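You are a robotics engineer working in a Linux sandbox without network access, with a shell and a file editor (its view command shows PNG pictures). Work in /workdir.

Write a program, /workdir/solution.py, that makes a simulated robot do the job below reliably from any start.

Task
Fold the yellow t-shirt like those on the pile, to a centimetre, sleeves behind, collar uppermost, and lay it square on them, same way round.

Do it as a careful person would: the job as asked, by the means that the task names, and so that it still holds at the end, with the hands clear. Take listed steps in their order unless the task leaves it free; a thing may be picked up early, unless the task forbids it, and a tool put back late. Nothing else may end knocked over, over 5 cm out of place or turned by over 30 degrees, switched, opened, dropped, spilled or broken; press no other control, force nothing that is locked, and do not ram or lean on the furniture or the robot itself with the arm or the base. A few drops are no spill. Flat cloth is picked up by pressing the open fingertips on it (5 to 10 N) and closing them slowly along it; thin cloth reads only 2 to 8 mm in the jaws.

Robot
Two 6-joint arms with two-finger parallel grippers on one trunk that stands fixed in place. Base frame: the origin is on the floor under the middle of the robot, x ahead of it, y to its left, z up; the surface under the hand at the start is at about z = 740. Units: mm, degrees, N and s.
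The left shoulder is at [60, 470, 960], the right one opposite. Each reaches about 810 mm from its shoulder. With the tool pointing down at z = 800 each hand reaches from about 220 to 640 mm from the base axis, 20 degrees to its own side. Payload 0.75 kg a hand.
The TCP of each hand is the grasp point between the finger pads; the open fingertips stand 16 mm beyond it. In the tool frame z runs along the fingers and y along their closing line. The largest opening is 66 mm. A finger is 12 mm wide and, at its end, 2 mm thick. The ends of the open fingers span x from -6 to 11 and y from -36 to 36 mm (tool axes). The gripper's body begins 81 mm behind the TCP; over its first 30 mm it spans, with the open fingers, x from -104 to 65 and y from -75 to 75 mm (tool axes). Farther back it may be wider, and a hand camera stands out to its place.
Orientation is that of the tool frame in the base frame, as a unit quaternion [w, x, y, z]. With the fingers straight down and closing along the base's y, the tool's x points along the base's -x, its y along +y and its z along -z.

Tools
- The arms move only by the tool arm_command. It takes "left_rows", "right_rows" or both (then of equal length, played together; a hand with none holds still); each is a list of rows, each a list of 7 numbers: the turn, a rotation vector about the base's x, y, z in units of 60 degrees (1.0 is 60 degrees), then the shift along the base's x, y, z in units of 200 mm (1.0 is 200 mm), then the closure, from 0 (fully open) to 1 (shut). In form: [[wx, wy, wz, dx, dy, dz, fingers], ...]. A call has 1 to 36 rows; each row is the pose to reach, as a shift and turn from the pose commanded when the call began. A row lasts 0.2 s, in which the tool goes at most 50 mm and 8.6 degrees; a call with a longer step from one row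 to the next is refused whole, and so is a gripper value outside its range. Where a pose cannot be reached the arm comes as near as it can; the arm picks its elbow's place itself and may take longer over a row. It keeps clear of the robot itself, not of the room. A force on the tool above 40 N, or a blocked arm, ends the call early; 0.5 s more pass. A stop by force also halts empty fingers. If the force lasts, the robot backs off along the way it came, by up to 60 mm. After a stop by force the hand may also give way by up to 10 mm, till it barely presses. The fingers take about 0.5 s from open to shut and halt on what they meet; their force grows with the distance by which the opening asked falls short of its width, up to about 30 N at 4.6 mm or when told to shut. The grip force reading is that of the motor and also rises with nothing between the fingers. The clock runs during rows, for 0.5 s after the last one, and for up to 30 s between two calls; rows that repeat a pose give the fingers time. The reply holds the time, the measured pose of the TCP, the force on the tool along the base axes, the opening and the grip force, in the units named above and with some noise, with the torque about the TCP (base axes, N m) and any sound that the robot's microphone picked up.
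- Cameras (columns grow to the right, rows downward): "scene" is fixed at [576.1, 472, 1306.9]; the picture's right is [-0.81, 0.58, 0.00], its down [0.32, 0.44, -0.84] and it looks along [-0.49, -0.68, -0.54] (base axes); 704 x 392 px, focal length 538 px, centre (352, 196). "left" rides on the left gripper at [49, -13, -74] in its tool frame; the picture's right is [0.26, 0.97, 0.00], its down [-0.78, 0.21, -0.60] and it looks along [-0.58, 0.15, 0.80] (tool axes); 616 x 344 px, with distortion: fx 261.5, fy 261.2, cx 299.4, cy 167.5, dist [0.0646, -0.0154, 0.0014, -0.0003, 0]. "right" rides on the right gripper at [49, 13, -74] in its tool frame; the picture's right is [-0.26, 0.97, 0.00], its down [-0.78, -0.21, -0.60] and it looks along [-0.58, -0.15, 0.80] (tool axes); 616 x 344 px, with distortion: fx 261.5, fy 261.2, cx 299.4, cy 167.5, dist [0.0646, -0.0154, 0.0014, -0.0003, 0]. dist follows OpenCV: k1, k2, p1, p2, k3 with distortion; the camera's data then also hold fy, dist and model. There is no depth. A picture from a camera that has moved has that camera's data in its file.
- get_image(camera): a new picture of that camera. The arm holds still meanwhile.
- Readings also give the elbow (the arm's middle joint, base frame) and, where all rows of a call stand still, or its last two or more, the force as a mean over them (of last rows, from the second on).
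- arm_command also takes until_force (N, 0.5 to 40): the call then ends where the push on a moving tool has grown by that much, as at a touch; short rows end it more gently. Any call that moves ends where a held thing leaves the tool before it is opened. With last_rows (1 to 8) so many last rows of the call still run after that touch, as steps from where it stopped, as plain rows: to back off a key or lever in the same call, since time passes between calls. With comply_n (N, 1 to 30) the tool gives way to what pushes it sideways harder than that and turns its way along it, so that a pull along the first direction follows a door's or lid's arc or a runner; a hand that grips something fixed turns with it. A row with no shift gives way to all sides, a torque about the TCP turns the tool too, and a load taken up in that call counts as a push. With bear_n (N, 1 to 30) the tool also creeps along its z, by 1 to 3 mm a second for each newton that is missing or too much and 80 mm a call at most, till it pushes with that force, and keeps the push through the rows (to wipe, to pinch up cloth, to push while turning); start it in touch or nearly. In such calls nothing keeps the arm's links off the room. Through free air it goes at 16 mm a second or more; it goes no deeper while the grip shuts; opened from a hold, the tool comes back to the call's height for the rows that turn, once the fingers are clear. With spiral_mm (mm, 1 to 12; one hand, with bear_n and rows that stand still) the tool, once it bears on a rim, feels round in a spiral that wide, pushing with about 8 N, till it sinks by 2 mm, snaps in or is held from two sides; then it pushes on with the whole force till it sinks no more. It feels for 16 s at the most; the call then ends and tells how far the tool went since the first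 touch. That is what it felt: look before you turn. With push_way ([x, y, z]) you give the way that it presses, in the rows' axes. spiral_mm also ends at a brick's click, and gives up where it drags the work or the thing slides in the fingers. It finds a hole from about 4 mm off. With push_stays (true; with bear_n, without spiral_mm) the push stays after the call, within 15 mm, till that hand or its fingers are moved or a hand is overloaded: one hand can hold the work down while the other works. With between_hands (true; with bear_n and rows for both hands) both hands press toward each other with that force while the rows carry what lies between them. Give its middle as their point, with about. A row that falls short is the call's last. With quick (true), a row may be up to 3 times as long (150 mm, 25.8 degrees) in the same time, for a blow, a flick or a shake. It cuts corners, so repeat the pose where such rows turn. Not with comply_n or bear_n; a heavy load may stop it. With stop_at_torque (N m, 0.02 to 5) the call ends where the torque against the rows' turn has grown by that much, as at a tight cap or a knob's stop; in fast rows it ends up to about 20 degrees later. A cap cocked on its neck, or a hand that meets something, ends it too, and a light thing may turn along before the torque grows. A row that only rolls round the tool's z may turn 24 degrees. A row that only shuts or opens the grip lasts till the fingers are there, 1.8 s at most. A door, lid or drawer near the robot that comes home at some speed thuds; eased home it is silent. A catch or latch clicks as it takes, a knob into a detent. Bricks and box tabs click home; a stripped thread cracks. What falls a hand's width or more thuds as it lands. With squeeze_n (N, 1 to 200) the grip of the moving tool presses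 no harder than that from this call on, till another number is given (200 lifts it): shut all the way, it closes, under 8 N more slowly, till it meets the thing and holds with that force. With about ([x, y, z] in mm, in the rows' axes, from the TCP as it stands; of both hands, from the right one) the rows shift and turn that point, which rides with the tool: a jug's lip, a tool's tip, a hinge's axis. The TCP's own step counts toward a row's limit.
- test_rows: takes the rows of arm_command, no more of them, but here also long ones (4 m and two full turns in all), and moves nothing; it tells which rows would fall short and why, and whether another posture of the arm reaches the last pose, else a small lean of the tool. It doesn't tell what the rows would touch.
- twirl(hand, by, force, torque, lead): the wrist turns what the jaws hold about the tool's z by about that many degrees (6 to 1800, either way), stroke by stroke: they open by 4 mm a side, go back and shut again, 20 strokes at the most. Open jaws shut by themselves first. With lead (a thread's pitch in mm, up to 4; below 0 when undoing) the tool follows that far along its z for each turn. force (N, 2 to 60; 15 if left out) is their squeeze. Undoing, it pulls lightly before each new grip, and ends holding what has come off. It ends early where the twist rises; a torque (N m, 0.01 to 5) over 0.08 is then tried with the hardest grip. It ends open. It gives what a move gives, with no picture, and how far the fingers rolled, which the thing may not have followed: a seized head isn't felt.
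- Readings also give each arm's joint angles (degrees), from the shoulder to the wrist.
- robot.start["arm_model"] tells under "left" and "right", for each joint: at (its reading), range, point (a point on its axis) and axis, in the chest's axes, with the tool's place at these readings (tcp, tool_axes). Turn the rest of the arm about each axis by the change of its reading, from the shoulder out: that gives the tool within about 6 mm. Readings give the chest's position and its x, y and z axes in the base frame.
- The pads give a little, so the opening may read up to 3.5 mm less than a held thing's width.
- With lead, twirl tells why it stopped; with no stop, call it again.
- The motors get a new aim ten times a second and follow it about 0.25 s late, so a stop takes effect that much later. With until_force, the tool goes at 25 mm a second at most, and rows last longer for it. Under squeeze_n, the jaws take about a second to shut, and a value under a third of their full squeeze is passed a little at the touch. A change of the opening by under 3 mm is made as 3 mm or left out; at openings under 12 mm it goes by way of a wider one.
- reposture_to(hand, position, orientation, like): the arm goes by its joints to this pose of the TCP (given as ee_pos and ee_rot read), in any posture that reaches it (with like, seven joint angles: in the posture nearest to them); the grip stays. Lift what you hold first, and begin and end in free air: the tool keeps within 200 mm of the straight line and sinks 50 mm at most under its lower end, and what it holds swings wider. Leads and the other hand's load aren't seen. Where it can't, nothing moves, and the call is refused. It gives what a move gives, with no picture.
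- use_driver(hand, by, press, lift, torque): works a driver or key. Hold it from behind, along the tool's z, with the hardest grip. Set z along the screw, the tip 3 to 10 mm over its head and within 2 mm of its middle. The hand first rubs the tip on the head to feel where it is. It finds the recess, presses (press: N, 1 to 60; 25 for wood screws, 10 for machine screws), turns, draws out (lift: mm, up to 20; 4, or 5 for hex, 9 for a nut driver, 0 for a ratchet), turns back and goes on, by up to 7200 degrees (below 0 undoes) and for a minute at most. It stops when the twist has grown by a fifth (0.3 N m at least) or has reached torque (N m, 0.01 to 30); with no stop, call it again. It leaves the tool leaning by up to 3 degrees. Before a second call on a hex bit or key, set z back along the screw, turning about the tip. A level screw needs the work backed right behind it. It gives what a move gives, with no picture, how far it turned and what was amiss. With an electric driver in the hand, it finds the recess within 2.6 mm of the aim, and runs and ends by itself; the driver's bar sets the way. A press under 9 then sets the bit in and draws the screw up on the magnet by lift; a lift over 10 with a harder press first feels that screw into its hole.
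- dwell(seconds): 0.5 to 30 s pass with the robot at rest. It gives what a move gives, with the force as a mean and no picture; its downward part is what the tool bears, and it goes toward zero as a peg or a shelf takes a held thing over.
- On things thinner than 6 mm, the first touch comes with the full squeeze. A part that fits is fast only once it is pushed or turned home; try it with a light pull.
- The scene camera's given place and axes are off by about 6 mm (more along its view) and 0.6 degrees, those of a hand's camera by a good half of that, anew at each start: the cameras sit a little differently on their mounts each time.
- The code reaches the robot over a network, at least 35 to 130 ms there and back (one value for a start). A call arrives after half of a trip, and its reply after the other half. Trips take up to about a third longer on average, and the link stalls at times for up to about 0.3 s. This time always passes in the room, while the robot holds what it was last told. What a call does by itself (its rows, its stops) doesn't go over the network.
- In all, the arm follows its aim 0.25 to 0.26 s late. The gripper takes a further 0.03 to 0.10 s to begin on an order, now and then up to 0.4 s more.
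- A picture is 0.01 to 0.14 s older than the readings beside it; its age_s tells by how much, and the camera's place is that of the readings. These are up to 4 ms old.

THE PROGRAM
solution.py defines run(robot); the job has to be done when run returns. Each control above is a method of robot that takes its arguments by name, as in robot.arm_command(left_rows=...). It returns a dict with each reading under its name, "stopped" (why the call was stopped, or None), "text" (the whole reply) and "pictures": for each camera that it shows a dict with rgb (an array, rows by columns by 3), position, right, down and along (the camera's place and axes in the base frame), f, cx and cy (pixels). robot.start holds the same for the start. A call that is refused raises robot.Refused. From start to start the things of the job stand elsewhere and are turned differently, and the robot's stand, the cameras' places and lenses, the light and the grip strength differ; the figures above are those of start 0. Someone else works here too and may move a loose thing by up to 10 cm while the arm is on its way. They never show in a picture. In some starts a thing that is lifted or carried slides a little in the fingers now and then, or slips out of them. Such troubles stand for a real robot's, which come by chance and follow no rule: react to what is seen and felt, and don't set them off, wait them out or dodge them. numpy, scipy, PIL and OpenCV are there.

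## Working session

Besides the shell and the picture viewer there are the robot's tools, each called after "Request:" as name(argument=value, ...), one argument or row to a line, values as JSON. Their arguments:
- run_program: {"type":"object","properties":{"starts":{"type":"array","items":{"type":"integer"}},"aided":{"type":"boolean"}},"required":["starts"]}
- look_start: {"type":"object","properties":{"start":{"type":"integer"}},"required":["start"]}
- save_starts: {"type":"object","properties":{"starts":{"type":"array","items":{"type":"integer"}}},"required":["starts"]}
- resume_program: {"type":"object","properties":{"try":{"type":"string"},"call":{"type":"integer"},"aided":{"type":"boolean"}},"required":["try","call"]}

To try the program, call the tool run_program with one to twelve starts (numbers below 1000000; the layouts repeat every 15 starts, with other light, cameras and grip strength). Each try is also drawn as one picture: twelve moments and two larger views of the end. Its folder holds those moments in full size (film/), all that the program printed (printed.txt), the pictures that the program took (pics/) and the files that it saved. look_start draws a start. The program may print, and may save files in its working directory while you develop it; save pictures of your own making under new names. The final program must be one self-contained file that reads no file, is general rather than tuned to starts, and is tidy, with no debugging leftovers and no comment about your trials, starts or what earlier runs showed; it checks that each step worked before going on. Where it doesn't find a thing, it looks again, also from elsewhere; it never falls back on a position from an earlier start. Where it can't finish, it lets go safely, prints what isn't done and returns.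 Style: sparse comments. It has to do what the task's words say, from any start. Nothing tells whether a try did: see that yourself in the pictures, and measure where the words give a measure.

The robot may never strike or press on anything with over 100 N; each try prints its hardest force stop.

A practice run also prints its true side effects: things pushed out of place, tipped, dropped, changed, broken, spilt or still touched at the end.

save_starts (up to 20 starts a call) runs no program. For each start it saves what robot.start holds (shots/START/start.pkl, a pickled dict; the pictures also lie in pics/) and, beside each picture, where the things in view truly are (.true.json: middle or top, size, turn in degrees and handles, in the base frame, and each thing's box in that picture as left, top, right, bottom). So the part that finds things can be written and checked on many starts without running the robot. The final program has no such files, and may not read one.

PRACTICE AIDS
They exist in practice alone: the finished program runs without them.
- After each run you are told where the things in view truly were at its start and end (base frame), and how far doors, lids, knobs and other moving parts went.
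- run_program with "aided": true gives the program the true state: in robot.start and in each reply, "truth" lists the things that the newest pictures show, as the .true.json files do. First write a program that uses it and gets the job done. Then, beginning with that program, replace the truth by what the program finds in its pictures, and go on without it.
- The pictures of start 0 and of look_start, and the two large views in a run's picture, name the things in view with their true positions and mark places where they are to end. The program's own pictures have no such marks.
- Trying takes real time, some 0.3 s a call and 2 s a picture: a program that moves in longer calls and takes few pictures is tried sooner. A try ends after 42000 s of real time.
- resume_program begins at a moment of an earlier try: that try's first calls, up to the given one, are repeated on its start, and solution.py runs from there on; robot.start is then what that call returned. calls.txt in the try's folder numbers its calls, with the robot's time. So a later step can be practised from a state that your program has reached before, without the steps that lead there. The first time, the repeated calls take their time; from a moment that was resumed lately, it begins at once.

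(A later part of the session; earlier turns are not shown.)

```bash
cd /workdir; cat src/job.py | head -420
```

```text
COLLAR_X = 250.0
PILE_TOP = 61.0


class Job:
    def __init__(self, robot):
        self.rig = Rig(robot)
        self.arms = self.rig.arms
        self.home = self.pile = self.shirt = None
        self.stacked, self.outline = False, FOLDED
        self.deeper = 0.0

    def retry(self, step, tries=3):
        """Does a step; if it goes wrong, lets go, looks again and repeats it with a deeper pinch."""
        for count in range(tries):
            self.deeper = 4.0 * count
            try:
                return step()
            except Trouble as why:
                print(f"{step.__name__}: {why}")
                self.release()
                if count == tries - 1:
                    raise Trouble(f"{step.__name__} failed") from why
                self.look_at_shirt()

    def release(self):
        """Sets down what the hands hold and lifts them clear."""
        rig, paths = self.rig, {}
        for h in HANDS:
            xy, height = rig.tip(h)[:2], rig.tip(h)[2] - TABLE
            floor = 25 + PILE_TOP * (self.pile is not None and np.abs(self.pile.local(xy)).max() < 150)
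            low = min(height, floor) if rig.holds(h) else height
            paths[h] = [(at(xy, low),), (None, None, 0.5), (None,), (at(xy, max(low, 160)),)]
        try:
            rig.follow(paths)
        except Trouble:
            rig.follow({h: [(rig.tip(h) + 60 * UP, None, 0.5)] for h in HANDS})

    # Looking

    def overview(self):
        """Views of the whole table, from new places until they show both the shirt and the pile."""
        views = []
        for x, y, lean in ((275, 330, -20), (400, 200, -20), (400, 480, -10)):
            views += look(self.rig, {h: (at((x, SIDE[h] * y), 340), tool(0, lean), 0) for h in HANDS})
            views.append(self.rig.view("scene"))
            try:
                return views, find_shirt(views, 10).middle, find_pile(views).middle
            except Trouble as why:
                print(why)
        raise Trouble("the shirt or the pile can't be found")

    def get_bearings(self):
        rig, left, right = self.rig, self.arms["left"], self.arms["right"]
        views, heap, pile = self.overview()
        heap, pile = at(heap, 20), at(pile, 60)
        for swing in (0, 30):
            views += look(rig, {"left": (at((480, 330), 280), tool(swing - 100, -15), 0),
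                                "right": peer(right, pile, 90 - swing, 25, 300)})
            views += look(rig, {"left": peer(left, heap, -10 - swing, 5, 250),
                                "right": peer(right, pile, swing, 0, 260)})
            views += look(rig, {h: peer(self.arms[h], heap, SIDE[h] * (swing - 90), 35, 280) for h in HANDS})
            errors, agreed = calibrate(views, rig.errors)
            note("cal", agreed)  #D
            if agreed > 60:
                break
        else:
            raise Trouble("the cameras can't be set against the table")
        rig.adopt(errors)
        self.shirt, top = find_shirt(views[-4:], 10), find_pile(views)
        angle = -cv2.minAreaRect(np.float32(top.rim[:, ::-1]))[2]
        self.home = self.pile = min((top.fit(FOLDED, Frame(top.middle, angle + a)) for a in range(0, 360, 90)),
                                    key=lambda fit: fit[1])[0]
        note("home", self.home.origin, self.home.angle)  #D
        tint, bare = carve(views, 0, "tinted"), (self.shirt.field < -30) & (top.field < -36)
        self.free, seen_free = (-depth_map(ndimage.binary_opening(blocked & bare, iterations=7))
                                for blocked in (~(tint < 0.3), tint > 0.3))
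        lane = np.stack(np.meshgrid(np.arange(380, 680, 20), np.arange(-150, 151, 20)), -1)
        y = max(range(25, -40, -5), key=lambda y: min(MAP.sample(seen_free, lane + [0, y]).min(), 40))
        self.frame = self.place = Frame((COLLAR_X, y), 0)
        note("place", y)  #D

    def look_at_shirt(self, middle=190.0, end=100.0, height=4.0):
        try:
            self.shirt = survey(self.rig, self.frame, middle, end, height)
            if self.shirt.in_view > 0.85:
                SPY.show()  #D
                return
            centre = self.shirt.middle
        except Trouble:
            centre = self.overview()[1]
        note("look again", centre)  #D
        self.shirt = survey(self.rig, Frame(centre, 0), 0, -60, height)

    def look_at_pile(self, guess):
        """Finds the pile near guess by its top shirt."""
        arm, views = self.arms["right"], []
        for swing, distance in ((0, 320), (60, 380), (-50, 400)):
            yaw = bearing(guess.origin - arm.shoulder[:2]) + swing
            views += look(self.rig, {"right": peer(arm, at(guess.origin, 60), yaw, 12, distance)})
            try:
                top = find_shirt(views, PILE_TOP + 12) if self.stacked else find_pile(views)
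            except Trouble:
                continue
            guess, gap = top.fit(self.outline, Frame(top.middle, guess.angle))
            note("pile seen", guess.origin.round(), round(guess.angle), round(gap, 1), round(top.in_view, 2)); SPY.pile()  #D
            if top.in_view > (0.55 if swing < 0 else 0.75) and gap < (8 if self.stacked else 4):
                self.pile = guess
                return
        raise Trouble("the pile can't be made out")

    def follow_pile(self):
        """Looks at the pile again. If someone has moved it, that move stays."""
        before = self.pile
        self.look_at_pile(before)
        if np.linalg.norm(self.pile.origin - before.origin) > 30:
            self.home = Frame(self.home.origin + self.pile.origin - before.origin,
                              self.home.angle + self.pile.angle - before.angle)

    def body(self):
        """The frame at the middle of the hem, if the shirt's body lies open and face down."""
        shirt, E = self.shirt, Frame(self.shirt.middle, self.frame.angle)
        E, gap = shirt.fit(BODY, Frame(E((np.median(shirt.edge(E, [-60, 0, 60], (1, 0))), 0)), E.angle))
        note("hem", E.origin.round(), round(E.angle, 1), round(gap, 1), shirt.print_area())  #D
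        if gap > 8 or shirt.edge(E, 0, (-1, 0)) < 190 or shirt.print_area() > 1000:
            raise Trouble("the shirt's body doesn't lie open and face down")
        return E

    # The pile

    def shift_pile(self, faults):
        """Slides the pile until none of faults(place, angle) is above zero, and tells the worst that is left."""
        def miss(place, angle):
            beyond = sum(np.maximum(fault + 10, 0) ** 2 for fault in faults(place, angle))
            return np.sqrt(beyond) + 0.04 * self.astray(place, angle)

        def worst():
            return max(faults(complex(*self.pile.origin), self.pile.angle))

        free = self.free if self.stacked else np.minimum(self.free, -self.shirt.field)
        if worst() > 0:
            self.follow_pile()
        for _ in range(7):
            plan = plan_push(self.arms, self.pile, miss, lambda xy: MAP.sample(free, xy)) if worst() > 0 else None
            if plan is None:
                break
            note("push", *[np.round(p, 1) if not isinstance(p, str) else p for p in plan])  #D
            try:
                push(self.rig, *plan[:4])
            except Trouble as why:
                print(f"push: {why}")
                self.release()
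            self.look_at_pile(Frame(pairs(plan[4]), plan[5]))
        note("SHIFTED", round(worst()))  #D
        return worst()

    def astray(self, place, angle):
        return np.hypot(abs(place - complex(*self.home.origin)), 1.4 * (angle - self.home.angle))

    def intrusion(self, place, angle):
        """How far the pile reaches into the room that the spread shirt needs."""
        reach = HALF[1] * abs(np.cos(np.radians(angle))) + HALF[0] * abs(np.sin(np.radians(angle)))
        return np.imag(place) + reach + 240 - self.place.origin[1]

    def clear_room(self):
        self.shift_pile(lambda place, angle: [self.intrusion(place, angle)])

    def fetch_pile(self):
        """Slides the pile to where both hands can lay the folded shirt on it."""
        G = self.packet()[0]
        shoulder = complex(*self.arms["left"].shoulder[:2])
        keep_off = [(complex(*G(p)), gap) for p, gap in (((-90, -64), 48), ((-20, -90), 15), ((80, -90), 15))]

        def faults(place, angle):
            def distance(p):
                local = (p - place) / spin(angle)
                return np.hypot(np.maximum(abs(local.real) - HALF[0], 0), np.maximum(abs(local.imag) - HALF[1], 0))
            far, near, other = (place + spin(angle) * p for p in (120 + 66j, -90 + 66j, -90 - 66j))
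            return [*(gap - distance(p) for p, gap in keep_off), abs(far - shoulder) - 755, abs(near - shoulder) - 735,
                    220 - np.minimum(np.real(near), np.real(other)), 2 * (abs(angle - 10) - 28),
                    0.3 * (np.real(place) - 450)]
        if self.shift_pile(faults) > 25:
            raise Trouble("the pile can't be brought into reach of both hands")

    def return_pile(self):
        if self.home and self.shift_pile(lambda place, angle: [self.astray(place, angle) - 22]) > 18:
            raise Trouble("the pile isn't back in its place")

    # Laying the shirt flat

    def spread(self):
        """Lifts the shirt by both cuffs and lays it out toward the robot."""
        rig, centre = self.rig, at(self.shirt.middle, 20)
        views = look(rig, {h: peer(self.arms[h], centre, -90 * SIDE[h], 28, 340) for h in HANDS})
        self.shirt = find_shirt(views + look(rig, {"left": peer(self.arms["left"], centre, -10, 5, 330)}), 10)
        grips = {h: Grip(self.arms[h], *cuff, 10, 0, centred=True) for h, cuff in cuffs(self.shirt).items()}
        note("cuffs", [(g.spot.round(), round(g.angle), g.gap) for g in grips.values()])  #D
        pinch(rig, grips, 4)
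        y = self.place.origin[1] + max(self.intrusion(complex(*self.pile.origin), self.pile.angle), 0)
        middle = np.mean([g.spot for g in grips.values()], axis=0)
        half = max(120, np.linalg.norm(grips["left"].spot - middle))
        shake = [(520, 185, 350 + dz) for dz in (-45, 0, -45, 0, -45, 0)] * (self.deeper > 0)
        way = [(520, 180, 350), *shake, (610, 188, 322), (610, 188, 322), (580, 188, 268), (350, 190, 60), (295, 190, 20)]
        rig.follow({h: [(at(middle + [0, s * half], 150), tool(-90 * s, 25)),
                        *((at((x, y + s * w), z),) for x, w, z in way), (None, None, 0.6),
                        (at((295, y + s * 205), 24), None, 0.4), (at((295, y + s * 215), 110),)]
                    for h, s in SIDE.items()})
        self.frame = self.place
        self.look_at_shirt()
        self.body()

    def draw(self, beyond=0.0):
        """Draws the shirt by the corners of its hem to its place for folding."""
        E, grips, ends = self.body(), {}, {}
        for h, s in SIDE.items():
            w = self.shirt.edge(E, -24, (0, s)) - 20 - self.deeper
            grips[h] = Grip(self.arms[h], E((-24, s * w)), E.angle - 100 * s, 38 + self.deeper, 10)
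        half = np.linalg.norm(grips["left"].spot - grips["right"].spot) / 2
        for h, s in SIDE.items():
            end = self.place((LENGTH + beyond - 24, s * (half + V["dwide"])))
            ends[h] = end, 80 * s, upright(self.arms[h], at(end, 10), -100 * s, 10)
        pinch(self.rig, grips)
        self.rig.follow({h: [(at(end, 20), R)] for h, (end, _, R) in ends.items()}, 25)
        let_go(self.rig, ends, 12, 0.3)
        self.look_at_shirt(230, 150)
        self.body()

    def draw_out(self):
        self.draw(V["pull"] + 10)

    def turn_sleeves(self):
        """Turns the sleeves, which have come down flopped onto the back, over toward the robot."""
        E, grips, ends = self.body(), {}, {}
        crease = -self.shirt.edge(E, [-60, 0, 60], (-1, 0)).mean()
        if crease < -340:
            return
        for h, s in SIDE.items():
            span = self.shirt.edge(E, crease + np.arange(25, 90, 10), (0, s)).max()
            w = min(160 + self.deeper, span - 14)
            u = self.shirt.edge(E, s * w, (1, 0))
            if u > crease + 110 and span > w + 20:
                w += 10
                u = self.shirt.edge(E, s * w, (1, 0))
            u = min(u, crease + 110) - 21 - self.deeper / 2
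            grips[h] = Grip(self.arms[h], E((u, s * w)), E.angle + 180 + 15 * s, 36, 10)
            ends[h] = E((2 * crease - u - 25 - V["pull"], s * (w + 6))), E.angle + 180, grips[h].R
        pinch(self.rig, grips)
        self.rig.follow({h: arc(g.spot, g.R, ends[h][0], g.R, 45, 22) for h, g in grips.items()}, 35)
        let_go(self.rig, ends, 12, 0.3)
        self.look_at_shirt()

    def comb(self, E, hand):
        """Strokes a shoulder over toward the robot while the other hand holds the hem down."""
        rig, s, other = self.rig, SIDE[hand], HANDS[hand == "left"]
        arm, holder, back = self.arms[hand], self.arms[other], -E.axes[0]
        hold = min((E((-35, s * w)) for w in range(50, -70, -5)),
                   key=lambda xy: max(np.linalg.norm(xy - holder.shoulder[:2]), 712))
        start, end = E((-215, s * V["cw"])), E((max(-400, 252 - E((0, s * V["cw"]))[0]), s * V["cw"]))
        R0, R = (upright(arm, at(xy, 5), E.angle + 90 - 30 * s, -4, 8) for xy in (start - 20 * back, end))
        Q = holder.reachable(at(hold, 0), tool(E.angle + 70 * s, 28), 14)
        travel(rig, {other: (at(hold, 110), Q, 1), hand: (at(start + [0, 180 * s], 200), R0, 0)})
        rig.follow({other: [(at(hold, z),) for z in (40, 10, -3, -3)]})
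        rig.follow({hand: [(at(start + along * back, z),) for along, z in ((-20, 100), (-20, 30), (20, 30))]}, 30)
        rig.take_up_error([hand])
        rig.trim[hand][2] = np.clip(TABLE + 30 - rig.tip(hand)[2], -30, 30)
        rig.follow({hand: [(at(start - 10 * back, 30),), (at(start, V["cz"]),), (at(end, V["cz"]), R),
                           (at(end + 8 * back, 50),), (at(end, 130),)]}, 22)
        rig.forget_error()
        rig.follow({other: [(at(hold, 40),), (at(hold - [0, 60 * s], 150),)],
                    hand: [(None,), (at(end + [20, 140 * s], 200),)]})

    def smooth_shoulders(self):
        lines = np.arange(30, 131, 10)
        for count in range(4):
            E = self.body()
            short = {h: np.mean(LENGTH - np.interp(lines, *SHOULDER) - self.shirt.edge(E, s * lines, (-1, 0)))
                     for h, s in SIDE.items()}
            note("short", count, np.round([*short.values()]))  #D
            rolled = [h for h in HANDS if short[h] > 6 + 3 * count]
            if not rolled or count == 3:
                return self.check_flat()
            for h in rolled:
                self.comb(E, h)
            self.look_at_shirt()

    def check_flat(self):
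        E = self.body()
        F, gap = self.shirt.fit(FLAT, Frame(E((-LENGTH, 0)), E.angle))
        note("flat", F.origin.round(), round(F.angle, 1), round(gap, 1))  #D
        if gap > 8:
            raise Trouble("the shirt doesn't lie flat")
        self.frame = F

    def lay_flat(self):
        self.retry(self.spread)
        self.clear_room()
        self.retry(self.draw_out)
        self.retry(self.turn_sleeves)
        self.retry(self.smooth_shoulders, 2)
        if np.abs(self.place.local(self.frame.origin)).max() > 24 or abs(self.frame.angle) > 5:
            self.retry(self.draw)
            self.check_flat()

    # Folding

    def half_widths(self, rows):
        return {h: self.shirt.edge(self.frame, rows, (0, s)) for h, s in SIDE.items()}

    def fold_in(self, hand, start, end, height):
        """Pinches a side at start and lays it over to end; both are along and out from the middle line, and a slant."""
        rig, F, s = self.rig, self.frame, SIDE[hand]
        grip = Grip(self.arms[hand], F((start[0], s * start[1])), F.angle - s * (90 + start[2]), 38 + self.deeper)
        goal = F((end[0], s * end[1]))
        R = upright(self.arms[hand], at(goal, 20), F.angle - s * (90 - end[2]))
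        pinch(rig, {hand: grip})
        rig.follow({hand: arc(grip.spot, grip.R, goal, R, max(0.38 * (start[1] - end[1]) - 20, 33), height + 4)}, 35)
        let_go(rig, {hand: (goal, F.angle - 90 * s, R)}, height, V["brush"])
        self.look_at_shirt(height=6)
        note("widths", *self.half_widths([45, 100, 160, 220, 290, 345]).values())  #D

    def cuff(self, hand):
        """The pinch in the middle of a cuff: along and out from the middle line, and its slant."""
        rim = self.frame.local(self.shirt.rim) * [1, SIDE[hand]]
        rim = rim[(rim[:, 0] > 40) & (rim[:, 0] < 240)]
        corner = rim[rim[:, 1].argmax()]
        ring = rim[abs(np.linalg.norm(rim - corner, axis=1) - 52) < 3] - corner
        along = unit(ring[np.argmax(ring @ [1, 0.3])])
        spot = corner + V["salong"] * along + (V["sdeep"] + self.deeper) * np.array([along[1], -along[0]])
        return *spot, np.clip(-bearing(along) - 15, 5, 50)

    def fold_sleeves(self):
        rows = np.arange(70, 200, 4)
        for h, w, height in zip(HANDS, V["sw"], (18, 22)):
            if self.half_widths(rows)[h].max() > 125:
                note("sleeve", np.round(self.cuff(h)), round(w))  #D
                self.fold_in(h, self.cuff(h), (V["send"], w + self.deeper, 20), height)
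                if self.half_widths(rows)[h].max() > 125:
                    raise Trouble("a sleeve still sticks out")

    def fold_hem(self):
        """Folds the lower sides in a little farther than the upper ones, so that they will stay hidden."""
        rows = np.arange(300, 361, 5)
        flares = self.half_widths(rows)
        for h, s in SIDE.items():
            flare = flares[h].max()
            if flare > 80:
                u = min(self.shirt.edge(self.frame, s * (self.half_widths(rows)[h].max() - 25), (1, 0)), LENGTH) - V["hemu"]
                w = self.half_widths(u)[h] - 19 - self.deeper
                carry = max(2 * (flare - V["hemw"]), V["roll"])
                note("tuck", round(u), round(w), round(carry))  #D
                self.fold_in(h, (u, w, 0), (u + V["hdu"] + 0.5 * max(flare - 110, 0), w - carry, 0), 14)
        self.centre_frame()
        if max(edges.max() for edges in self.half_widths(np.arange(50, 361, 10)).values()) > V["widest"]:
            raise Trouble("the sides aren't folded in")

    def centre_frame(self):
        """Sets the frame from the middle of the collar to the middle of the folded-in hem."""
        F, widths = self.frame, self.half_widths([320, 340, 360])
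        collar = -np.mean([self.shirt.edge(F, s * np.arange(20, 70, 3), (-1, 0)).max() for s in (1, -1)])
        neck = self.shirt.fit(COLLAR, Frame(F((collar, 0)), F.angle))[0].origin
        self.frame = Frame(neck, bearing(F((340, np.mean(widths["left"] - widths["right"]) / 2)) - neck))
        note("centre", F.local(self.frame.origin).round(), round(self.frame.angle - F.angle, 1))  #D

    def fold_half(self):
        """Draws the shirt taut by its shoulders and lays them over onto the hem."""
        rig, F, shirt, grips, ends, paths = self.rig, self.frame, self.shirt, {}, {}, {}
        deep = 22 + self.deeper
        spans = {h: edge - deep for h, edge in self.half_widths(60).items()}
        w = np.mean([*spans.values()]) + V["hwide"]
        rows = {h: 24 - shirt.edge(F, s * spans[h], (-1, 0)) for h, s in SIDE.items()}
        pull = np.clip(F((V["T"] - min(rows.values()), 0))[0] - V["xend"], 10, F((min(rows.values()), 0))[0] - 238)
        note("half", rows, spans, pull)  #D
        for h, s in SIDE.items():
            arm, u = self.arms[h], rows[h]
            grips[h] = Grip(arm, F((u, s * spans[h])), F.angle - 45 * s, deep + 22, 14, 3)
            back, end = F((u - pull, s * spans[h])), F((V["T"] - u - pull, s * w))
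            ends[h] = end, F.angle + 45 * s, upright(arm, at(end, V["hz"]), F.angle + 45 * s, 20)
            paths[h] = [(at(back, 28),), *arc(back, grips[h].R, end, ends[h][2], V["hrise"], V["hz"] + 10)]
        pinch(rig, grips)
        if V["film"]: paths = film(rig, paths, F)  #D
        rig.follow(paths, V["hspeed"])
        let_go(rig, ends, V["hz"], V["hbrush"])
        self.look_at_packet()
        _, length, width = self.packet()
        if abs(length - 2 * HALF[0]) > 40 or abs(width - 2 * HALF[1]) > 40:
            raise Trouble(f"the folded shirt measures {length:.0f} by {width:.0f} mm")

    def look_at_packet(self):
        self.look_at_shirt(280, 260, 12)

    def packet(self, angle=None):
        """The folded shirt's middle and heading, its length and its width."""
        shirt = self.shirt
        G = shirt.fit(FOLDED, Frame(shirt.middle, self.frame.angle if angle is None else angle))[0]
        left, right = (shirt.edge(G, [-55, -30, 0, 30, 55], (0, s)) for s in (1, -1))
        near, far = (shirt.edge(G, [-48, -24, 0, 24, 48], (s, 0)) for s in (-1, 1))
        near, far = (np.mean([edge[:2].max(), edge[3:].max()]) for edge in (near, far))
        note("packet", G.origin.round(), round(G.angle), round(self.frame.angle), "L %.0f W %.0f" % (near + far, left.mean() + right.mean()), *(shirt.edge(G, [-48, 0, 48], (s, 0)) for s in (-1, 1)), left, right)  #D
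        left, right = left.mean(), right.mean()
        return Frame(G(((far - near) / 2, (left - right) / 2)), G.angle), near + far, left + right

    def stack(self):
        """Draws the folded shirt by the corners of its fold onto the pile."""
        rig, (G, length, _) = self.rig, self.packet()
        pile, deep, grips, ends, paths = self.pile, V["deep"] + self.deeper, {}, {}, {}
        lift = V["lift"]
        high = max(V["high"], 150 + G.local(pile((120, 0)))[0] - length / 2)
        note("high", round(high), G.local(pile((120, 0))).round())  #D
        for h, s in SIDE.items():
            w, lean = s * V["w"], 30 if h == "left" else 10
            u = deep - self.shirt.edge(G, w, (-1, 0))
            grips[h] = Grip(self.arms[h], G((u, w)), G.angle, deep + 18, lean, 3)
            R, wide, last = tool(pile.angle - 90 * s, lean), w + s * V["twide"], u + V["bias"]
            ends[h] = pile((last, wide)), pile.angle + 180, R
            way = ((130, 130, high - PILE_TOP), (120, 0, high - PILE_TOP + 15), (95, 0, lift), (50, 0, lift + 17),
                   (0, 0, 30 + 0.75 * lift), (last + 25, 0, 36 + lift / 3), (last + 4, 0, 24))
            paths[h] = [(at(G((u + 10, w)), 70),), (at(G((u + 35, w)), V["high"]),),
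                        *((at(pile((ahead, wide + aside)), PILE_TOP + up), R) for ahead, aside, up in way)]
```

```bash
cd /workdir; sed -n 420,470p src/job.py; cat src/core.py src/prim.py
```

```text
                        *((at(pile((ahead, wide + aside)), PILE_TOP + up), R) for ahead, aside, up in way)]
        pinch(rig, grips)
        if V["film"] > 1: paths = film(rig, paths, pile)  #D
        rig.follow(paths, V["tspeed"])
        let_go(rig, ends, PILE_TOP + V["tz"], V["tbrush"])
        self.stacked = True

    def check_stack(self):
        rig, pile, arms = self.rig, self.pile, self.arms
        views = []
        for end in (-1, 1):
            views += look(rig, {h: peer(arms[h], at(pile((end * s * 85, 0)), 70), pile.angle - 90 * s, 24, 320)
                                for h, s in SIDE.items()})
        self.shirt = Shape(views, PILE_TOP + np.arange(-25, 36, 10), "yellow", 0.6)
        G, length, width = self.packet(pile.angle)
        self.outline = pile.local(self.shirt.rim[::4])
        note("STACK", pile.local(G.origin).round(), round(length), round(width), pile.origin.round(), round(pile.angle, 1)); SPY.show(); SPY.pile(); SPY.stack(self.shirt.rim)  #D
        print(f"stacked {length:.0f} by {width:.0f} mm, {np.linalg.norm(G.origin - pile.origin):.0f} mm off the pile's middle")

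    def do(self):
        self.get_bearings()
        self.clear_room()
        self.retry(self.lay_flat, 2)
        self.retry(self.fold_sleeves)
        self.retry(self.fold_hem)
        self.retry(self.fold_half, 2)
        self.fetch_pile()
        self.follow_pile()
        self.look_at_packet()
        self.retry(self.stack)
        self.check_stack()


def run(robot):
    robot = spy_on(robot)  #D
    job = Job(robot)
    SPY.rig = job.rig  #D
    if V["resume"]: resume(job)  #D
    for step in (job.do, job.release, job.return_pile, lambda: travel(job.rig, {})):
        try:
            step()
        except (Trouble, robot.Refused) as why:
            print(f"Not done: {why}")
        except Exception: import traceback; print(traceback.format_exc()[-600:])  #D
    SPY.save()  #D
import functools
import itertools
import re

import cv2
import numpy as np
from scipy import ndimage, optimize
from scipy.spatial.transform import Rotation

HANDS = ("left", "right")
SIDE = {"left": 1, "right": -1}
TABLE = 740.0
UP = np.array([0.0, 0.0, 1.0])
TIP = 16.0
JAW = 66.0
SAG = 6.0


class Trouble(Exception):
    pass


def unit(v):
    v = np.asarray(v, float)
    return v / (np.linalg.norm(v, axis=-1, keepdims=True) + 1e-9)


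def heading(deg):
    return np.array([np.cos(np.radians(deg)), np.sin(np.radians(deg))])


def bearing(v):
    return np.degrees(np.arctan2(v[1], v[0]))


def wrap(deg):
    return (deg + 180) % 360 - 180


def at(xy, height):
    return np.array([xy[0], xy[1], TABLE + height])


def turn(rotvec_deg):
    return Rotation.from_rotvec(rotvec_deg, degrees=True).as_matrix()


def turn_between(a, b):
    return Rotation.from_matrix(b @ a.T).as_rotvec(degrees=True)


def tool(yaw, lean=0.0):
    """Fingers down, closing across the heading yaw, with their tips swung ahead by lean."""
    return turn([0, 0, yaw]) @ turn([0, -lean, 0]) @ np.diag([-1.0, 1.0, -1.0])


class Arm:
    """Reach and calibration of one arm. Poses are those of the point between the fingertips."""

    def __init__(self, hand, start):
        model = start["arm_model"][hand]
        points = np.array(model["point"]) + start["chest position"]
        self.side, self.shoulder = SIDE[hand], points[1]
        self.upper = np.linalg.norm(points[3] - points[1])
        self.fore = np.linalg.norm(points[5] - points[3])
        self.length = np.linalg.norm(np.array(model["tcp"]) - model["point"][5]) + TIP
        self.offsets = np.zeros(6)

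    def chain(self, tip, R):
        """Joint axes, points on them, and the room left to the arm's limits (about mm)."""
        wrist = tip - self.length * R[:, 2]
        d = wrist - self.shoulder
        span, out = np.linalg.norm(d), unit(d * [1, 1, 0])
        a, b = self.upper, self.fore
        bend = np.arccos(np.clip((a * a + span * span - b * b) / (2 * a * span), -1, 1))
        drop = np.arctan2(d @ out, d[2]) - bend
        elbow = self.shoulder + a * (np.sin(drop) * out + np.cos(drop) * UP)
        across, forearm = np.cross(UP, out), unit(wrist - elbow)
        hinge = unit(np.cross(forearm, R[:, 2]))
        pitch = np.degrees(np.arccos(np.clip(forearm @ R[:, 2], -1, 1)))
        roll = np.degrees(np.arccos(np.clip(hinge @ R[:, 1], -1, 1)))
        trunk = np.interp(tip[2] - TABLE, (45, 75, 120, 200), (240 + 90 * R[0, 2], 212, 205, 120))
        room = min(a + b - 6 - span, 3 * (80 - np.degrees(drop)), 3 * (123 - pitch), 3 * (pitch - 15),
                   3 * (165 - roll), d @ out - 90, tip[0] - trunk)
        axes = np.array([UP, across, across, forearm, hinge, R[:, 2]])
        return axes, np.array([self.shoulder, self.shoulder, elbow, wrist, wrist, wrist]), room

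    def room(self, tip, R):
        return self.chain(tip, R)[2]

    def error(self, tip, R):
        """Turn (degrees) and shift from the read pose to the true one."""
        axes, points, _ = self.chain(tip, R)
        return self.offsets @ axes, np.radians(self.offsets) @ np.cross(axes, tip - points)

    def reachable(self, tip, R, need=8.0):
        """R, leaned from or to the shoulder as far as it takes to reach tip."""
        axis = np.cross(unit((tip - self.shoulder) * [1, 1, 0]), UP)
        tried = []
        for deg in sorted(range(-30, 62, 2), key=abs):
            Q = turn(axis * deg) @ R
            tried.append((self.room(tip, Q), Q))
            if tried[-1][0] >= need:
                break
        return max(tried, key=lambda t: t[0])[1]


class Rig:
    """Moves both hands along paths given as true fingertip poses."""

    def __init__(self, robot):
        self.robot = robot
        self.reply = robot.start
        self.arms = {h: Arm(h, robot.start) for h in HANDS}
        self.told = {h: self.read(h) for h in HANDS}
        self.goal = {h: self.pose(h) for h in HANDS}
        self.trim = {h: np.zeros(3) for h in HANDS}
        self.closure = {h: float(np.clip(1 - self.opening(h) / JAW, 0, 1)) for h in HANDS}
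        self.errors, self.unsure = np.zeros(len(View.SPREAD)), set()

    def adopt(self, errors):
        self.errors = errors
        for h in HANDS:
            self.arms[h].offsets = errors[View.ERRORS[h]][:6]
            self.goal[h] = self.pose(h)

    def read(self, hand):
        R = Rotation.from_quat(np.roll(self.reply[hand + "_ee_rot"], -1)).as_matrix()
        return np.array(self.reply[hand + "_ee_pos"]) + TIP * R[:, 2], R

    def pose(self, hand):
        tip, R = self.read(hand)
        spin, shift = self.arms[hand].error(tip, R)
        return tip + shift, turn(spin) @ R

    def tip(self, hand):
        return self.pose(hand)[0]

    def opening(self, hand):
        return self.reply[hand + "_opening"]

    def holds(self, hand):
        return self.closure[hand] > 0.9 and self.opening(hand) > 0.8

    def force(self, hand):
        return np.array(self.reply[hand + "_contact_force"])

    def aim(self, hand, tip, R):
        R = self.arms[hand].reachable(tip, R)
        spin, shift = self.arms[hand].error(tip, R)
        return tip - shift + self.trim[hand], turn(-spin) @ R

    def follow(self, paths, speed=45.0):
        """paths: hand -> waypoints (tip, R, closure), passed together; None keeps a value."""
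        aims, closure = [], dict(self.closure)
        for i in range(max(map(len, paths.values()))):
            legs = {}
            for h, path in paths.items():
                begin = (*self.goal[h], closure[h])
                given = (*path[min(i, len(path) - 1)], None, None)
                end = [old if new is None else new for old, new in zip(begin, given)]
                legs[h] = begin, end, turn_between(begin[1], end[1])
                self.goal[h], closure[h] = (np.array(end[0], float), end[1]), end[2]
            steps = max(max(np.linalg.norm(e[0] - b[0]) / speed, np.linalg.norm(w) / 8) for b, e, w in legs.values())
            for u in np.linspace(0, 1, max(1, int(np.ceil(steps - 1e-6))) + 1)[1:]:
                aims.append({h: (*self.aim(h, b[0] + u * (e[0] - b[0]), turn(u * w) @ b[1]), b[2] + u * (e[2] - b[2]))
                             for h, (b, e, w) in legs.items()})
        while aims:
            rows, reached = self._rows(aims)
            done = self._send(rows)
            if self.reply["stopped"]:
                self.goal.update({h: self.pose(h) for h in paths})
                self.forget_error()
                raise Trouble(re.split(r"[;(]", self.reply["stopped"].split(": ", 1)[-1])[0].strip())
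            aims = aims[max(1, reached[done - 1]):]

    def _rows(self, aims):
        """The next call's rows, in steps short enough, and how many aims each row has reached."""
        rows, reached = [{h: (*self.told[h], self.closure[h]) for h in aims[0]}], []
        for count, aim in enumerate(aims):
            last = rows[-1]
            spins = {h: turn_between(last[h][1], aim[h][1]) for h in aim}
            parts = int(np.ceil(max(max((np.linalg.norm(aim[h][0] - last[h][0]) + 2.5) / 49.5,
                                        np.linalg.norm(spins[h]) / 8.5) for h in aim)))
            for u in np.linspace(0, 1, parts + 1)[1:]:
                rows.append({h: (tip + u * (aim[h][0] - tip), turn(u * spins[h]) @ R, c + u * (aim[h][2] - c))
                             for h, (tip, R, c) in last.items()})
                reached.append(count + (u == 1))
        return rows[1:37], reached

    def _send(self, rows):
        """Plays the rows and tells how many of them were done."""
        call = {}
        for h in rows[0]:
            tip0, R0 = self.told[h]
            call[h + "_rows"] = [[*map(float, turn_between(R0, R) / 60),
                                  *map(float, (tip - tip0 - TIP * (R - R0)[:, 2]) / 200),
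                                  float(np.clip(closure, 0, 1))] for tip, R, closure in (row[h] for row in rows)]
        self.reply = self.robot.arm_command(**call)
        cut = re.search(r"(?:stopped in|out of reach).*?row (\d+)", self.reply["text"])
        done = int(np.clip(int(cut.group(1)), 1, len(rows))) if cut else len(rows)
        for h, (tip, R, closure) in rows[done - 1].items():
            if self.reply["stopped"]:
                tip, R = self.read(h)
            elif f"{h} hand out of reach" in self.reply["text"]:
                tip, R = self.read(h)
                tip = tip + SAG * UP
                self.unsure.add(h)
            self.told[h], self.closure[h] = (tip, R), closure
        return done

    def resync(self):
        """After a row fell short the commanded pose isn't known; this sets it anew. For free air only."""
        for h in sorted(self.unsure):
            tip, R = self.told[h]
            try:
                self.reply = self.robot.reposture_to(
                    hand=h, position=(tip - TIP * R[:, 2]).tolist(), like=list(self.reply[h + "_joint angles"]),
                    orientation=np.roll(Rotation.from_matrix(R).as_quat(), 1).tolist())
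                self.unsure.remove(h)
                note("resync", h, (self.read(h)[0] - tip).round(), self.reply["text"][:80].replace("\n", " "))  #D
            except self.robot.Refused as why:
                print(f"resync: {why}")

    def take_up_error(self, hands, gain=0.8):
        """Lets the next aims make up for how far the hands rest beside their goals."""
        for h in hands:
            self.trim[h][:2] = np.clip(self.trim[h] + gain * (self.goal[h][0] - self.tip(h)), -25, 25)[:2]

    def forget_error(self):
        self.trim = {h: np.zeros(3) for h in HANDS}

    def view(self, camera):
        picture = self.robot.get_image(camera=camera)["pictures"][camera]
        mount = (self.arms[camera], self.read(camera)) if camera in HANDS else ()
        return View(camera, picture, *mount).correct(self.errors)


def upright(arm, tip, across, lean=0.0, room=12.0):
    """A reachable tool pose whose fingertips are level and close along the heading across."""
    out = bearing(tip - arm.shoulder)
    yaw = out + wrap(2 * (across + 90 - out)) / 2
    for deg in sorted(np.arange(-24, 48, 2.0), key=lambda deg: max(deg - lean, 3 * (lean - deg))):
        if arm.room(tip, tool(yaw, deg)) >= room:
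            return tool(yaw, deg)
    return arm.reachable(tip, tool(yaw, 30 * np.cos(np.radians(yaw - out))), room)


def travel(rig, goals):
    """Goes through free air, rolling each wrist the way round that its limits allow. An idle hand keeps aside."""
    def roll(arm, tip, R):
        return wrap(bearing(R[:, 1]) - 90 - bearing(tip - arm.shoulder))

    paths = {}
    for h in HANDS:
        tip, R, *closure = goals.get(h, (at((330, SIDE[h] * 380), 300), tool(-SIDE[h] * 20)))
        arm, (tip0, R0) = rig.arms[h], rig.goal[h]
        middle = (tip + tip0) / 2
        middle[2] = max(tip[2], tip0[2])
        Q = turn(turn_between(R0, R) / 2) @ R0
        if abs(roll(arm, tip, R) - roll(arm, tip0, R0)) > 130:
            Q = tool(bearing(middle - arm.shoulder) + (roll(arm, tip, R) + roll(arm, tip0, R0)) / 2)
        paths[h] = [(middle, Q, *closure), (tip, R)]
    rig.follow(paths)
    rig.resync()


class Grip:
    """A pinch of cloth. The inner finger stands at spot while the outer one sweeps inward to it, or both meet there."""

    def __init__(self, arm, spot, inward, gap=38.0, lean=0.0, dip=1.0, centred=False):
        self.arm, self.spot, self.angle, self.gap = arm, np.array(spot, float), inward, gap
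        self.sweep = heading(inward) * (0 if centred else 0.5)
        self.R = turn(-dip * np.append(heading(inward + 90), 0)) @ upright(arm, at(spot, 0), inward, lean)

    def tip(self, opening, height):
        """Where the hand is when its lower fingertip is at that height."""
        lowest = abs(self.R[2, 1]) * opening / 2 + 6 * abs(self.R[2, 0])
        return at(self.spot - self.sweep * opening, height + lowest)


def pinch(rig, grips, rows=3):
    """Presses the open fingertips on the cloth, closes them along it and lifts it a little."""
    travel(rig, {h: (g.tip(g.gap, 130), g.R, 1 - g.gap / JAW) for h, g in grips.items()})
    rig.follow({h: [(g.tip(g.gap, 45),)] for h, g in grips.items()}, 30)
    rig.take_up_error(grips)
    for h in grips:
        sag = rig.goal[h][0][2] - rig.tip(h)[2]
        rig.trim[h][2] = np.clip(sag - np.clip(sag / 2, -4, 4), -25, 25)
    rig.follow({h: [(g.tip(g.gap, z),) for z in (18, 4, -5, -5)] for h, g in grips.items()})
    paths = {}
    for h, g in grips.items():
        low = -5 + np.clip((rig.force(h)[2] - 9) / 2.5, -3, 8)
        paths[h] = [(g.tip(opening, low), turn([0, 0, 0.6 * (-1) ** i]) @ g.R, 1 - opening / JAW)
                    for i, opening in enumerate(np.linspace(g.gap, 0, rows + 1)[1:])]
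        paths[h] += [(g.tip(0, z), g.R) for z in (low + 1, low + 3, low + 11, 28)]
    try:
        rig.follow(paths)
    except Trouble as why:
        print(f"pinch: {why}; closing with less pressure")
        rig.follow({h: [(rig.tip(h) + up * UP, None, 1) for up in (5, 6, 7, 25)] for h in grips})
    rig.forget_error()
    for h in grips:
        if not rig.holds(h):
            raise Trouble(f"the {h} hand caught no cloth")


def arc(start, R0, end, R, rise, land, count=8):
    """Waypoints of half an ellipse over the table."""
    spin = turn_between(R0, R)
    return [(at(start + (end - start) * (1 - np.cos(a)) / 2, 28 + (land - 28) * a / np.pi + rise * np.sin(a)),
             turn(a / np.pi * spin) @ R0) for a in np.linspace(0, np.pi, count + 2)[1:-1]]


def let_go(rig, ends, height, brush):
    """Opens the jaws at their ends (place, heading, tool pose) and strokes the pinched cloth down along the heading."""
    steps = ((0, 0, 1), (6, 0, 0.8), (13, 0, 0.6), (13 + 10 * brush, 1, 0.6), (13 + 24 * brush, 6, 0.6),
             (13 + 28 * brush, 45, 0.6), (13 + 28 * brush, 90, 0.6))
    rig.take_up_error(ends)
    rig.follow({h: [(at(end + ahead * heading(way), height + up), R, closure) for ahead, up, closure in steps]
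                for h, (end, way, R) in ends.items()})
    rig.forget_error()


def peer(arm, target, yaw, tilt=10.0, distance=350.0):
    """The open hand's pose that shows target between its fingers, from at least tilt off the vertical."""
    poses = []
    for deg in np.arange(tilt, tilt + 21, 4):
        R = tool(yaw, deg - 29) @ turn([0, 0, 15 * arm.side])
        poses.append((target - distance * unit(R @ [-49, 13 * arm.side, 90]), R, 0))
    return max(poses, key=lambda pose: min(arm.room(*pose[:2]), 8))


def look(rig, poses):
    travel(rig, poses)
    return [rig.view(h) for h in poses]


def survey(rig, F, middle=190.0, end=100.0, height=4.0):
    """The shirt as seen from both sides and from above its near end."""
    arms = rig.arms
    views = look(rig, {h: peer(arms[h], at(F((middle, SIDE[h] * 40)), 0), F.angle - 90 * SIDE[h], 24, 370)
                       for h in HANDS})
    near, far = HANDS if F((end, 0))[1] > -40 else HANDS[::-1]
    views += look(rig, {near: peer(arms[near], at(F((end, 0)), 0), F.angle, 8, 340),
                        far: peer(arms[far], at(F((end + 30, SIDE[far] * 170)), 0), F.angle - 60 * SIDE[far], 28, 380)})
    return find_shirt(views, height)
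```

```bash
cd /workdir; cat src/see.py src/shape.py
```

```text
class Grid:
    """A map of a level plane, seen from above: rows run along x, columns along y."""

    def __init__(self, low, high, step):
        self.low, self.step = np.array(low, float), step
        self.xy = np.stack(np.meshgrid(*(np.arange(a, b, step) for a, b in zip(low, high)), indexing="ij"), -1)
        self.shape = self.xy.shape[:2]

    def points(self, height):
        return np.dstack([self.xy, np.full(self.shape, TABLE + height)])

    def place(self, cells):
        return self.low + self.step * np.asarray(cells, float)

    def cells(self, xy):
        return (np.asarray(xy, float) - self.low) / self.step

    def sample(self, image, xy, outside=0.0):
        cells = np.moveaxis(self.cells(xy), -1, 0)
        values = ndimage.map_coordinates(image, cells.reshape(2, -1), output=float, order=1, cval=outside)
        return values.reshape(cells.shape[1:])

    def draw(self, polygon):
        image = np.zeros(self.shape, np.uint8)
        cv2.fillPoly(image, [np.round(16 * self.cells(polygon)[:, ::-1]).astype(np.int32)], 1, shift=4)
        return image > 0


class View:
    """One picture. Its camera's pose is the given one, corrected by basis @ errors."""

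    ERRORS = {"left": slice(0, 12), "right": slice(12, 24), "scene": slice(24, 30)}
    SPREAD = np.array(([2.5] * 6 + [0.3] * 3 + [2.0] * 3) * 2 + [0.5] * 3 + [5.0] * 3)

    def __init__(self, camera, picture, arm=None, hand_pose=None):
        self.camera, self.rgb = camera, picture["rgb"]
        self.focal = np.array([picture["f"], picture.get("fy", picture["f"])])
        self.centre = np.array([picture["cx"], picture["cy"]])
        self.dist = np.array(picture.get("dist", np.zeros(5)), float)
        self.given = np.stack([picture[k] for k in ("right", "down", "along")], 1), np.array(picture["position"])
        block = np.eye(6)
        if arm:
            axes, points, _ = arm.chain(*hand_pose)
            joints = np.vstack([axes.T, np.radians(np.cross(axes, self.given[1] - points)).T])
            block = np.hstack([joints, np.kron(np.eye(2), hand_pose[1])])
        self.basis = np.zeros((6, len(self.SPREAD)))
        self.basis[:, self.ERRORS[camera]] = block
        self.R, self.eye = self.given

    def colours(self):
        return Colours(self)

    def correct(self, errors):
        change = self.basis @ errors
        self.R, self.eye = turn(change[:3]) @ self.given[0], self.given[1] + change[3:]
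        return self

    def project(self, points):
        local = ((points - self.eye) @ self.R).astype(np.float32)
        x, y = np.moveaxis(local[..., :2] / np.maximum(local[..., 2:], 1e-3), -1, 0)
        r2 = np.minimum(x * x + y * y, 3)
        k1, k2, p1, p2, k3 = self.dist
        scale = 1 + r2 * (k1 + r2 * (k2 + r2 * k3))
        u = x * scale + 2 * p1 * x * y + p2 * (r2 + 2 * x * x)
        v = y * scale + 2 * p2 * x * y + p1 * (r2 + 2 * y * y)
        return np.where(r2[..., None] < 3, np.stack([u, v], -1) * self.focal + self.centre, -99).astype(np.float32)

    def warp(self, image, points):
        return cv2.remap(image, self.project(points), None, cv2.INTER_LINEAR)

    def steepness(self, points):
        return unit(self.eye - points)[..., 2]

    def grain(self, grid):
        """The bare table's grain laid out on grid, and where it is seen."""
        rgb = cv2.GaussianBlur(self.rgb.astype(np.float32), (0, 0), 0.7) + 3
        warmth, light = np.log(rgb[..., 0] / rgb[..., 2]), rgb.mean(-1)
        bright = light > 0.55 * np.percentile(light, 85)
        usual = np.median(warmth[bright & (np.abs(warmth) < 0.5)])
        bare = cv2.erode(np.float32(bright & (warmth > usual - 0.15) & (warmth < usual + 0.45)), np.ones((7, 7)))
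        points = grid.points(0)
        signal, bare = np.moveaxis(self.warp(np.dstack([warmth - 0.5 * np.log(light), bare]), points), -1, 0)
        seen = np.float32((bare > 0.99) & (self.steepness(points) > 0.43))
        fine, coarse = (blur(signal * seen, s) / (blur(seen, s) + 1e-6) for s in (0.8, 4))
        return np.clip(fine - coarse, -0.08, 0.08) * seen, seen


def blur(image, sigma):
    return cv2.GaussianBlur(np.asarray(image, np.float32), (0, 0), sigma)


def match_grain(first, second, reach, least, half=20):
    """Cells of the first map and the cells of the second that show the same patch of table."""
    (a, seen_a), (b, seen_b) = first, second
    cover = np.minimum(*(cv2.blur(seen, (2 * half, 2 * half)) for seen in (seen_a, seen_b)))
    b = np.pad(b, reach)
    found = []
    for i, j in half * (1 + np.argwhere(cover[half:-half:half, half:-half:half] > 0.75)):
        score = cv2.matchTemplate(b[i - half:i + half + 2 * reach, j - half:j + half + 2 * reach],
                                  a[i - half:i + half, j - half:j + half], cv2.TM_CCORR_NORMED)
        p, q = np.unravel_index(score.argmax(), score.shape)
        if score[p, q] > least and 0 < min(p, q) and max(p, q) < 2 * reach:
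            nudge = [(s[0] - s[2]) / (2 * (s[0] + s[2]) - 4 * s[1] - 1e-9)
                     for s in (score[p - 1:p + 2, q], score[p, q - 1:q + 2])]
            found.append([[i, j], [i + p - reach + nudge[0], j + q - reach + nudge[1]]])
    return np.reshape(found, (-1, 2, 2)) - 0.5


def calibrate(views, errors):
    """Joint and camera errors that make all views agree on the table's grain, and how many patches agree."""
    grid = Grid((180, -640), (820, 640), 2.0)
    basis = np.array([v.basis for v in views])
    for reach, least in ((24, 0.5), (14, 0.55), (6, 0.6), (3, 0.65)):
        maps = [v.correct(errors).grain(grid) for v in views]
        index, rays = [], []
        for pair in itertools.combinations(range(len(views)), 2):
            for cells in match_grain(maps[pair[0]], maps[pair[1]], reach, least):
                index.append(pair)
                rays.append([(at(grid.place(c), 0) - views[k].eye) @ views[k].R for k, c in zip(pair, cells)])
        if len(index) < 20:
            return errors, 0
        index, rays = np.array(index), np.array(rays)
        for step in range(20):
            for v in views:
                v.correct(errors)
            eyes = np.array([v.eye for v in views])[index]
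            sight = np.einsum("nkij,nkj->nki", np.array([v.R for v in views])[index], rays)
            sight *= (TABLE - eyes[..., 2:]) / sight[..., 2:]
            # The grain runs along y, so a match tells less in that direction.
            weights = np.array([1.0, 0.5])
            gap = np.diff((eyes + sight)[..., :2], axis=1)[:, 0] * weights
            moves = np.concatenate([np.radians(np.cross(np.eye(3), sight[:, :, None])),
                                    np.broadcast_to(np.eye(3), (*index.shape, 3, 3))], 2)
            moves = (moves - moves[..., 2:] * (sight / sight[..., 2:])[:, :, None])[..., :2] * weights
            slope = np.diff(np.einsum("nkmi,nkmp->nkip", moves, basis[index]), axis=1)[:, 0]
            trust = 0.3 / (1 + (gap ** 2).sum(1) / max(1.0, reach * 0.8 ** step) ** 2)
            normal = np.einsum("n,nip,niq->pq", trust, slope, slope, optimize=True) + np.diag(View.SPREAD ** -2)
            pull = np.einsum("n,nip,ni->p", trust, slope, gap) + errors / View.SPREAD ** 2
            errors = errors - np.linalg.solve(normal, pull)
    for v in views:
        v.correct(errors)
    agreed = index[np.linalg.norm(gap, axis=1) < 2]
    return errors, min(sum(views[k].camera == hand for k in agreed.ravel()) for hand in HANDS)


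class Colours:
    """What the pixels of a view show, judged against the bare table's colour."""

    def __init__(self, view):
        rgb = blur(view.rgb, 0.6) + 4
        light = rgb.mean(-1)
        bare = (light > 0.7 * np.percentile(light, 90)) & (np.ptp(np.log(rgb), axis=-1) < 0.45)
        rgb /= np.percentile(rgb[bare] if bare.any() else rgb.reshape(-1, 3), 60, axis=0)
        r, g, b = np.moveaxis(np.log(rgb), -1, 0)
        self.yellow, self.red, self.blue = np.maximum(r, g) - b, r - g, b - np.maximum(r, g)
        self.tinted = np.maximum(abs(r - b), abs(2 * g - r - b))
        soft = blur(rgb, 1.0)
        robot = (soft.max(-1) < 0.45) & (np.ptp(soft, axis=-1) < 0.09)
        robot = cv2.morphologyEx(np.uint8(robot), cv2.MORPH_OPEN, np.ones((5, 5)))
        self.clear = cv2.erode(np.float32(1 - robot), np.ones((9, 9)), borderValue=0)


MAP = Grid((130, -640), (830, 640), 2.0)


def carve(views, height, colour):
    """The least that any view shows of a colour at that height over each cell; nan where none sees the cell."""
    points = MAP.points(height)
    least = np.full(MAP.shape, np.nan, np.float32)
    for view in views:
        layers = np.dstack([getattr(view.colours, colour), view.colours.clear])
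        value, clear = np.moveaxis(view.warp(layers, points), -1, 0)
        least = np.fmin(least, np.where((clear > 0.99) & (view.steepness(points) > 0.5), value, np.nan))
    return least


def depth_map(mask):
    """How far each cell lies inside the mask; below zero outside."""
    inner, outer = (ndimage.distance_transform_edt(m) - 0.5 for m in (mask, ~mask))
    return np.float32(MAP.step * np.where(mask, inner, -outer))


class Frame:
    """Axes on the table: the first along angle, the second to its left."""

    def __init__(self, origin, angle):
        self.origin, self.angle = np.array(origin, float), angle
        self.axes = np.array([heading(angle), heading(angle + 90)])

    def __call__(self, local):
        return self.origin + np.asarray(local, float) @ self.axes

    def local(self, xy):
        return (np.asarray(xy, float) - self.origin) @ self.axes.T


class Shape:
    """The largest patch of a colour."""

    def __init__(self, views, heights, colour, level):
        signal = np.fmax.reduce([carve(views, height, colour) for height in np.ravel(heights)])
        self.views, self.seen = views, ~np.isnan(signal)
        nearest = ndimage.distance_transform_edt(~self.seen, return_distances=False, return_indices=True)
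        labels, count = ndimage.label(ndimage.binary_opening(signal[tuple(nearest)] > level, iterations=2))
        sizes = np.bincount(labels[self.seen], minlength=count + 1)[1:]
        if not count or sizes.max() * MAP.step ** 2 < 3000:
            raise Trouble(f"no {colour} shirt is in sight")
        self.mask = ndimage.binary_fill_holes(labels == 1 + sizes.argmax())
        self.middle, self.field = MAP.xy[self.mask & self.seen].mean(0), depth_map(self.mask)
        rim = max(cv2.findContours(np.uint8(self.mask), cv2.RETR_EXTERNAL, cv2.CHAIN_APPROX_NONE)[0], key=len)
        self.rim = MAP.place(rim[:, 0, ::-1])
        self.in_view = np.mean(self.seen[rim[:, 0, 1], rim[:, 0, 0]])

    def depth(self, xy):
        """How far inside the outline the points lie."""
        return MAP.sample(self.field, xy, -99)

    def edge(self, frame, across, way):
        """How far the outline reaches along a direction of the frame, on lines at the given offsets across it."""
        steps, way = np.arange(-450, 450, 0.5), np.array(way, float)
        lines = np.multiply.outer(across, np.abs(way[::-1]))[..., None, :] + steps[:, None] * way
        inside = self.depth(frame(lines)) > 0
        if not inside.any(-1).all():
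            raise Trouble("the shirt doesn't lie where it should")
        return steps[-1 - np.argmax(inside[..., ::-1], -1)]

    def fit(self, points, frame):
        """The frame near the given one that puts points on the outline, and their mean distance from it."""
        points = points[MAP.sample(np.float32(self.seen), frame(points)) > 0.5]
        if len(points) < 12:
            return frame, np.inf

        def gaps(p):
            return self.depth(Frame(p[:2], p[2])(points))
        best = optimize.least_squares(gaps, [*frame.origin, frame.angle], loss="soft_l1", f_scale=3,
                                      x_scale=[1, 1, 0.3])
        return Frame(best.x[:2], wrap(best.x[2])), np.abs(best.fun).mean()

    def print_area(self):
        """How much of the red print on the chest shows."""
        return np.sum((carve(self.views, 10, "red") > 0.75) & self.mask) * MAP.step ** 2


def trace(corners, step=8.0):
    """Points along a polyline and along its mirror image."""
    corners = np.array(corners, float)
    half = np.vstack([np.linspace(a, b, max(2, int(np.linalg.norm(b - a) / step)))
                      for a, b in zip(corners, corners[1:])])
    return np.vstack([half, half * [1, -1]])


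# Outlines of this kind of shirt: flat from the collar on, its body from the hem, and folded about its middle.
LENGTH = 385.0
SHOULDER = (25, 47, 115, 222), (10, 0, 40, 95)
COLLAR = trace([(12, 0), (10, 25), (0, 47), (13, 69)], 4)
FLAT = np.vstack([trace([(12, 0), (10, 25), (0, 47), (40, 115)]), trace([(190, 143), (370, 144)]),
                  trace([(384, 120), (384, 0)])])
BODY = np.vstack([trace([(-130, 144), (-15, 144)]), trace([(0, 130), (0, 0)])])
FOLDED = trace([(90, 0), (92, 30), (94, 47), (79, 73), (62, 86), (10, 85), (-70, 80), (-89, 69), (-95, 0)])


def find_shirt(views, height=4.0):
    return Shape(views, height, "yellow", 0.6)


def find_pile(views):
    return Shape(views, 45, "blue", 0.15)


def cuffs(shirt):
    """For each hand a pinch (spot, heading, gap) on the end of cloth that sticks out on its side."""
    rim = shirt.rim
    spans = np.abs(rim[:, None, 1] - rim[:, 1])
    if spans.max() < 300:
        spans = np.linalg.norm(rim[:, None] - rim, axis=-1)
    ends = sorted(rim[list(np.unravel_index(spans.argmax(), spans.shape))], key=lambda end: -end[1])
    found = {}
    for hand, end in zip(HANDS, ends):
        out = SIDE[hand] * unit(ends[0] - ends[1])
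        near = rim[np.linalg.norm(rim - end, axis=1) < 50] - end
        ring = near[np.linalg.norm(near, axis=1) > 46]
        along = unit(ring[np.argmax(ring @ out)])
        # A blunt end is gathered along its edge, a narrow one is straddled.
        if along @ out > -0.46:
            found[hand] = end + 25 * along - 12 * unit(out - (out @ along) * along), bearing(along), 42
        else:
            across = heading(bearing(out) + 90)
            chord = near[near @ out > -16] @ across
            found[hand] = end - 17 * out + across * (chord.min() + chord.max()) / 2, bearing(across), 62
    return found
```

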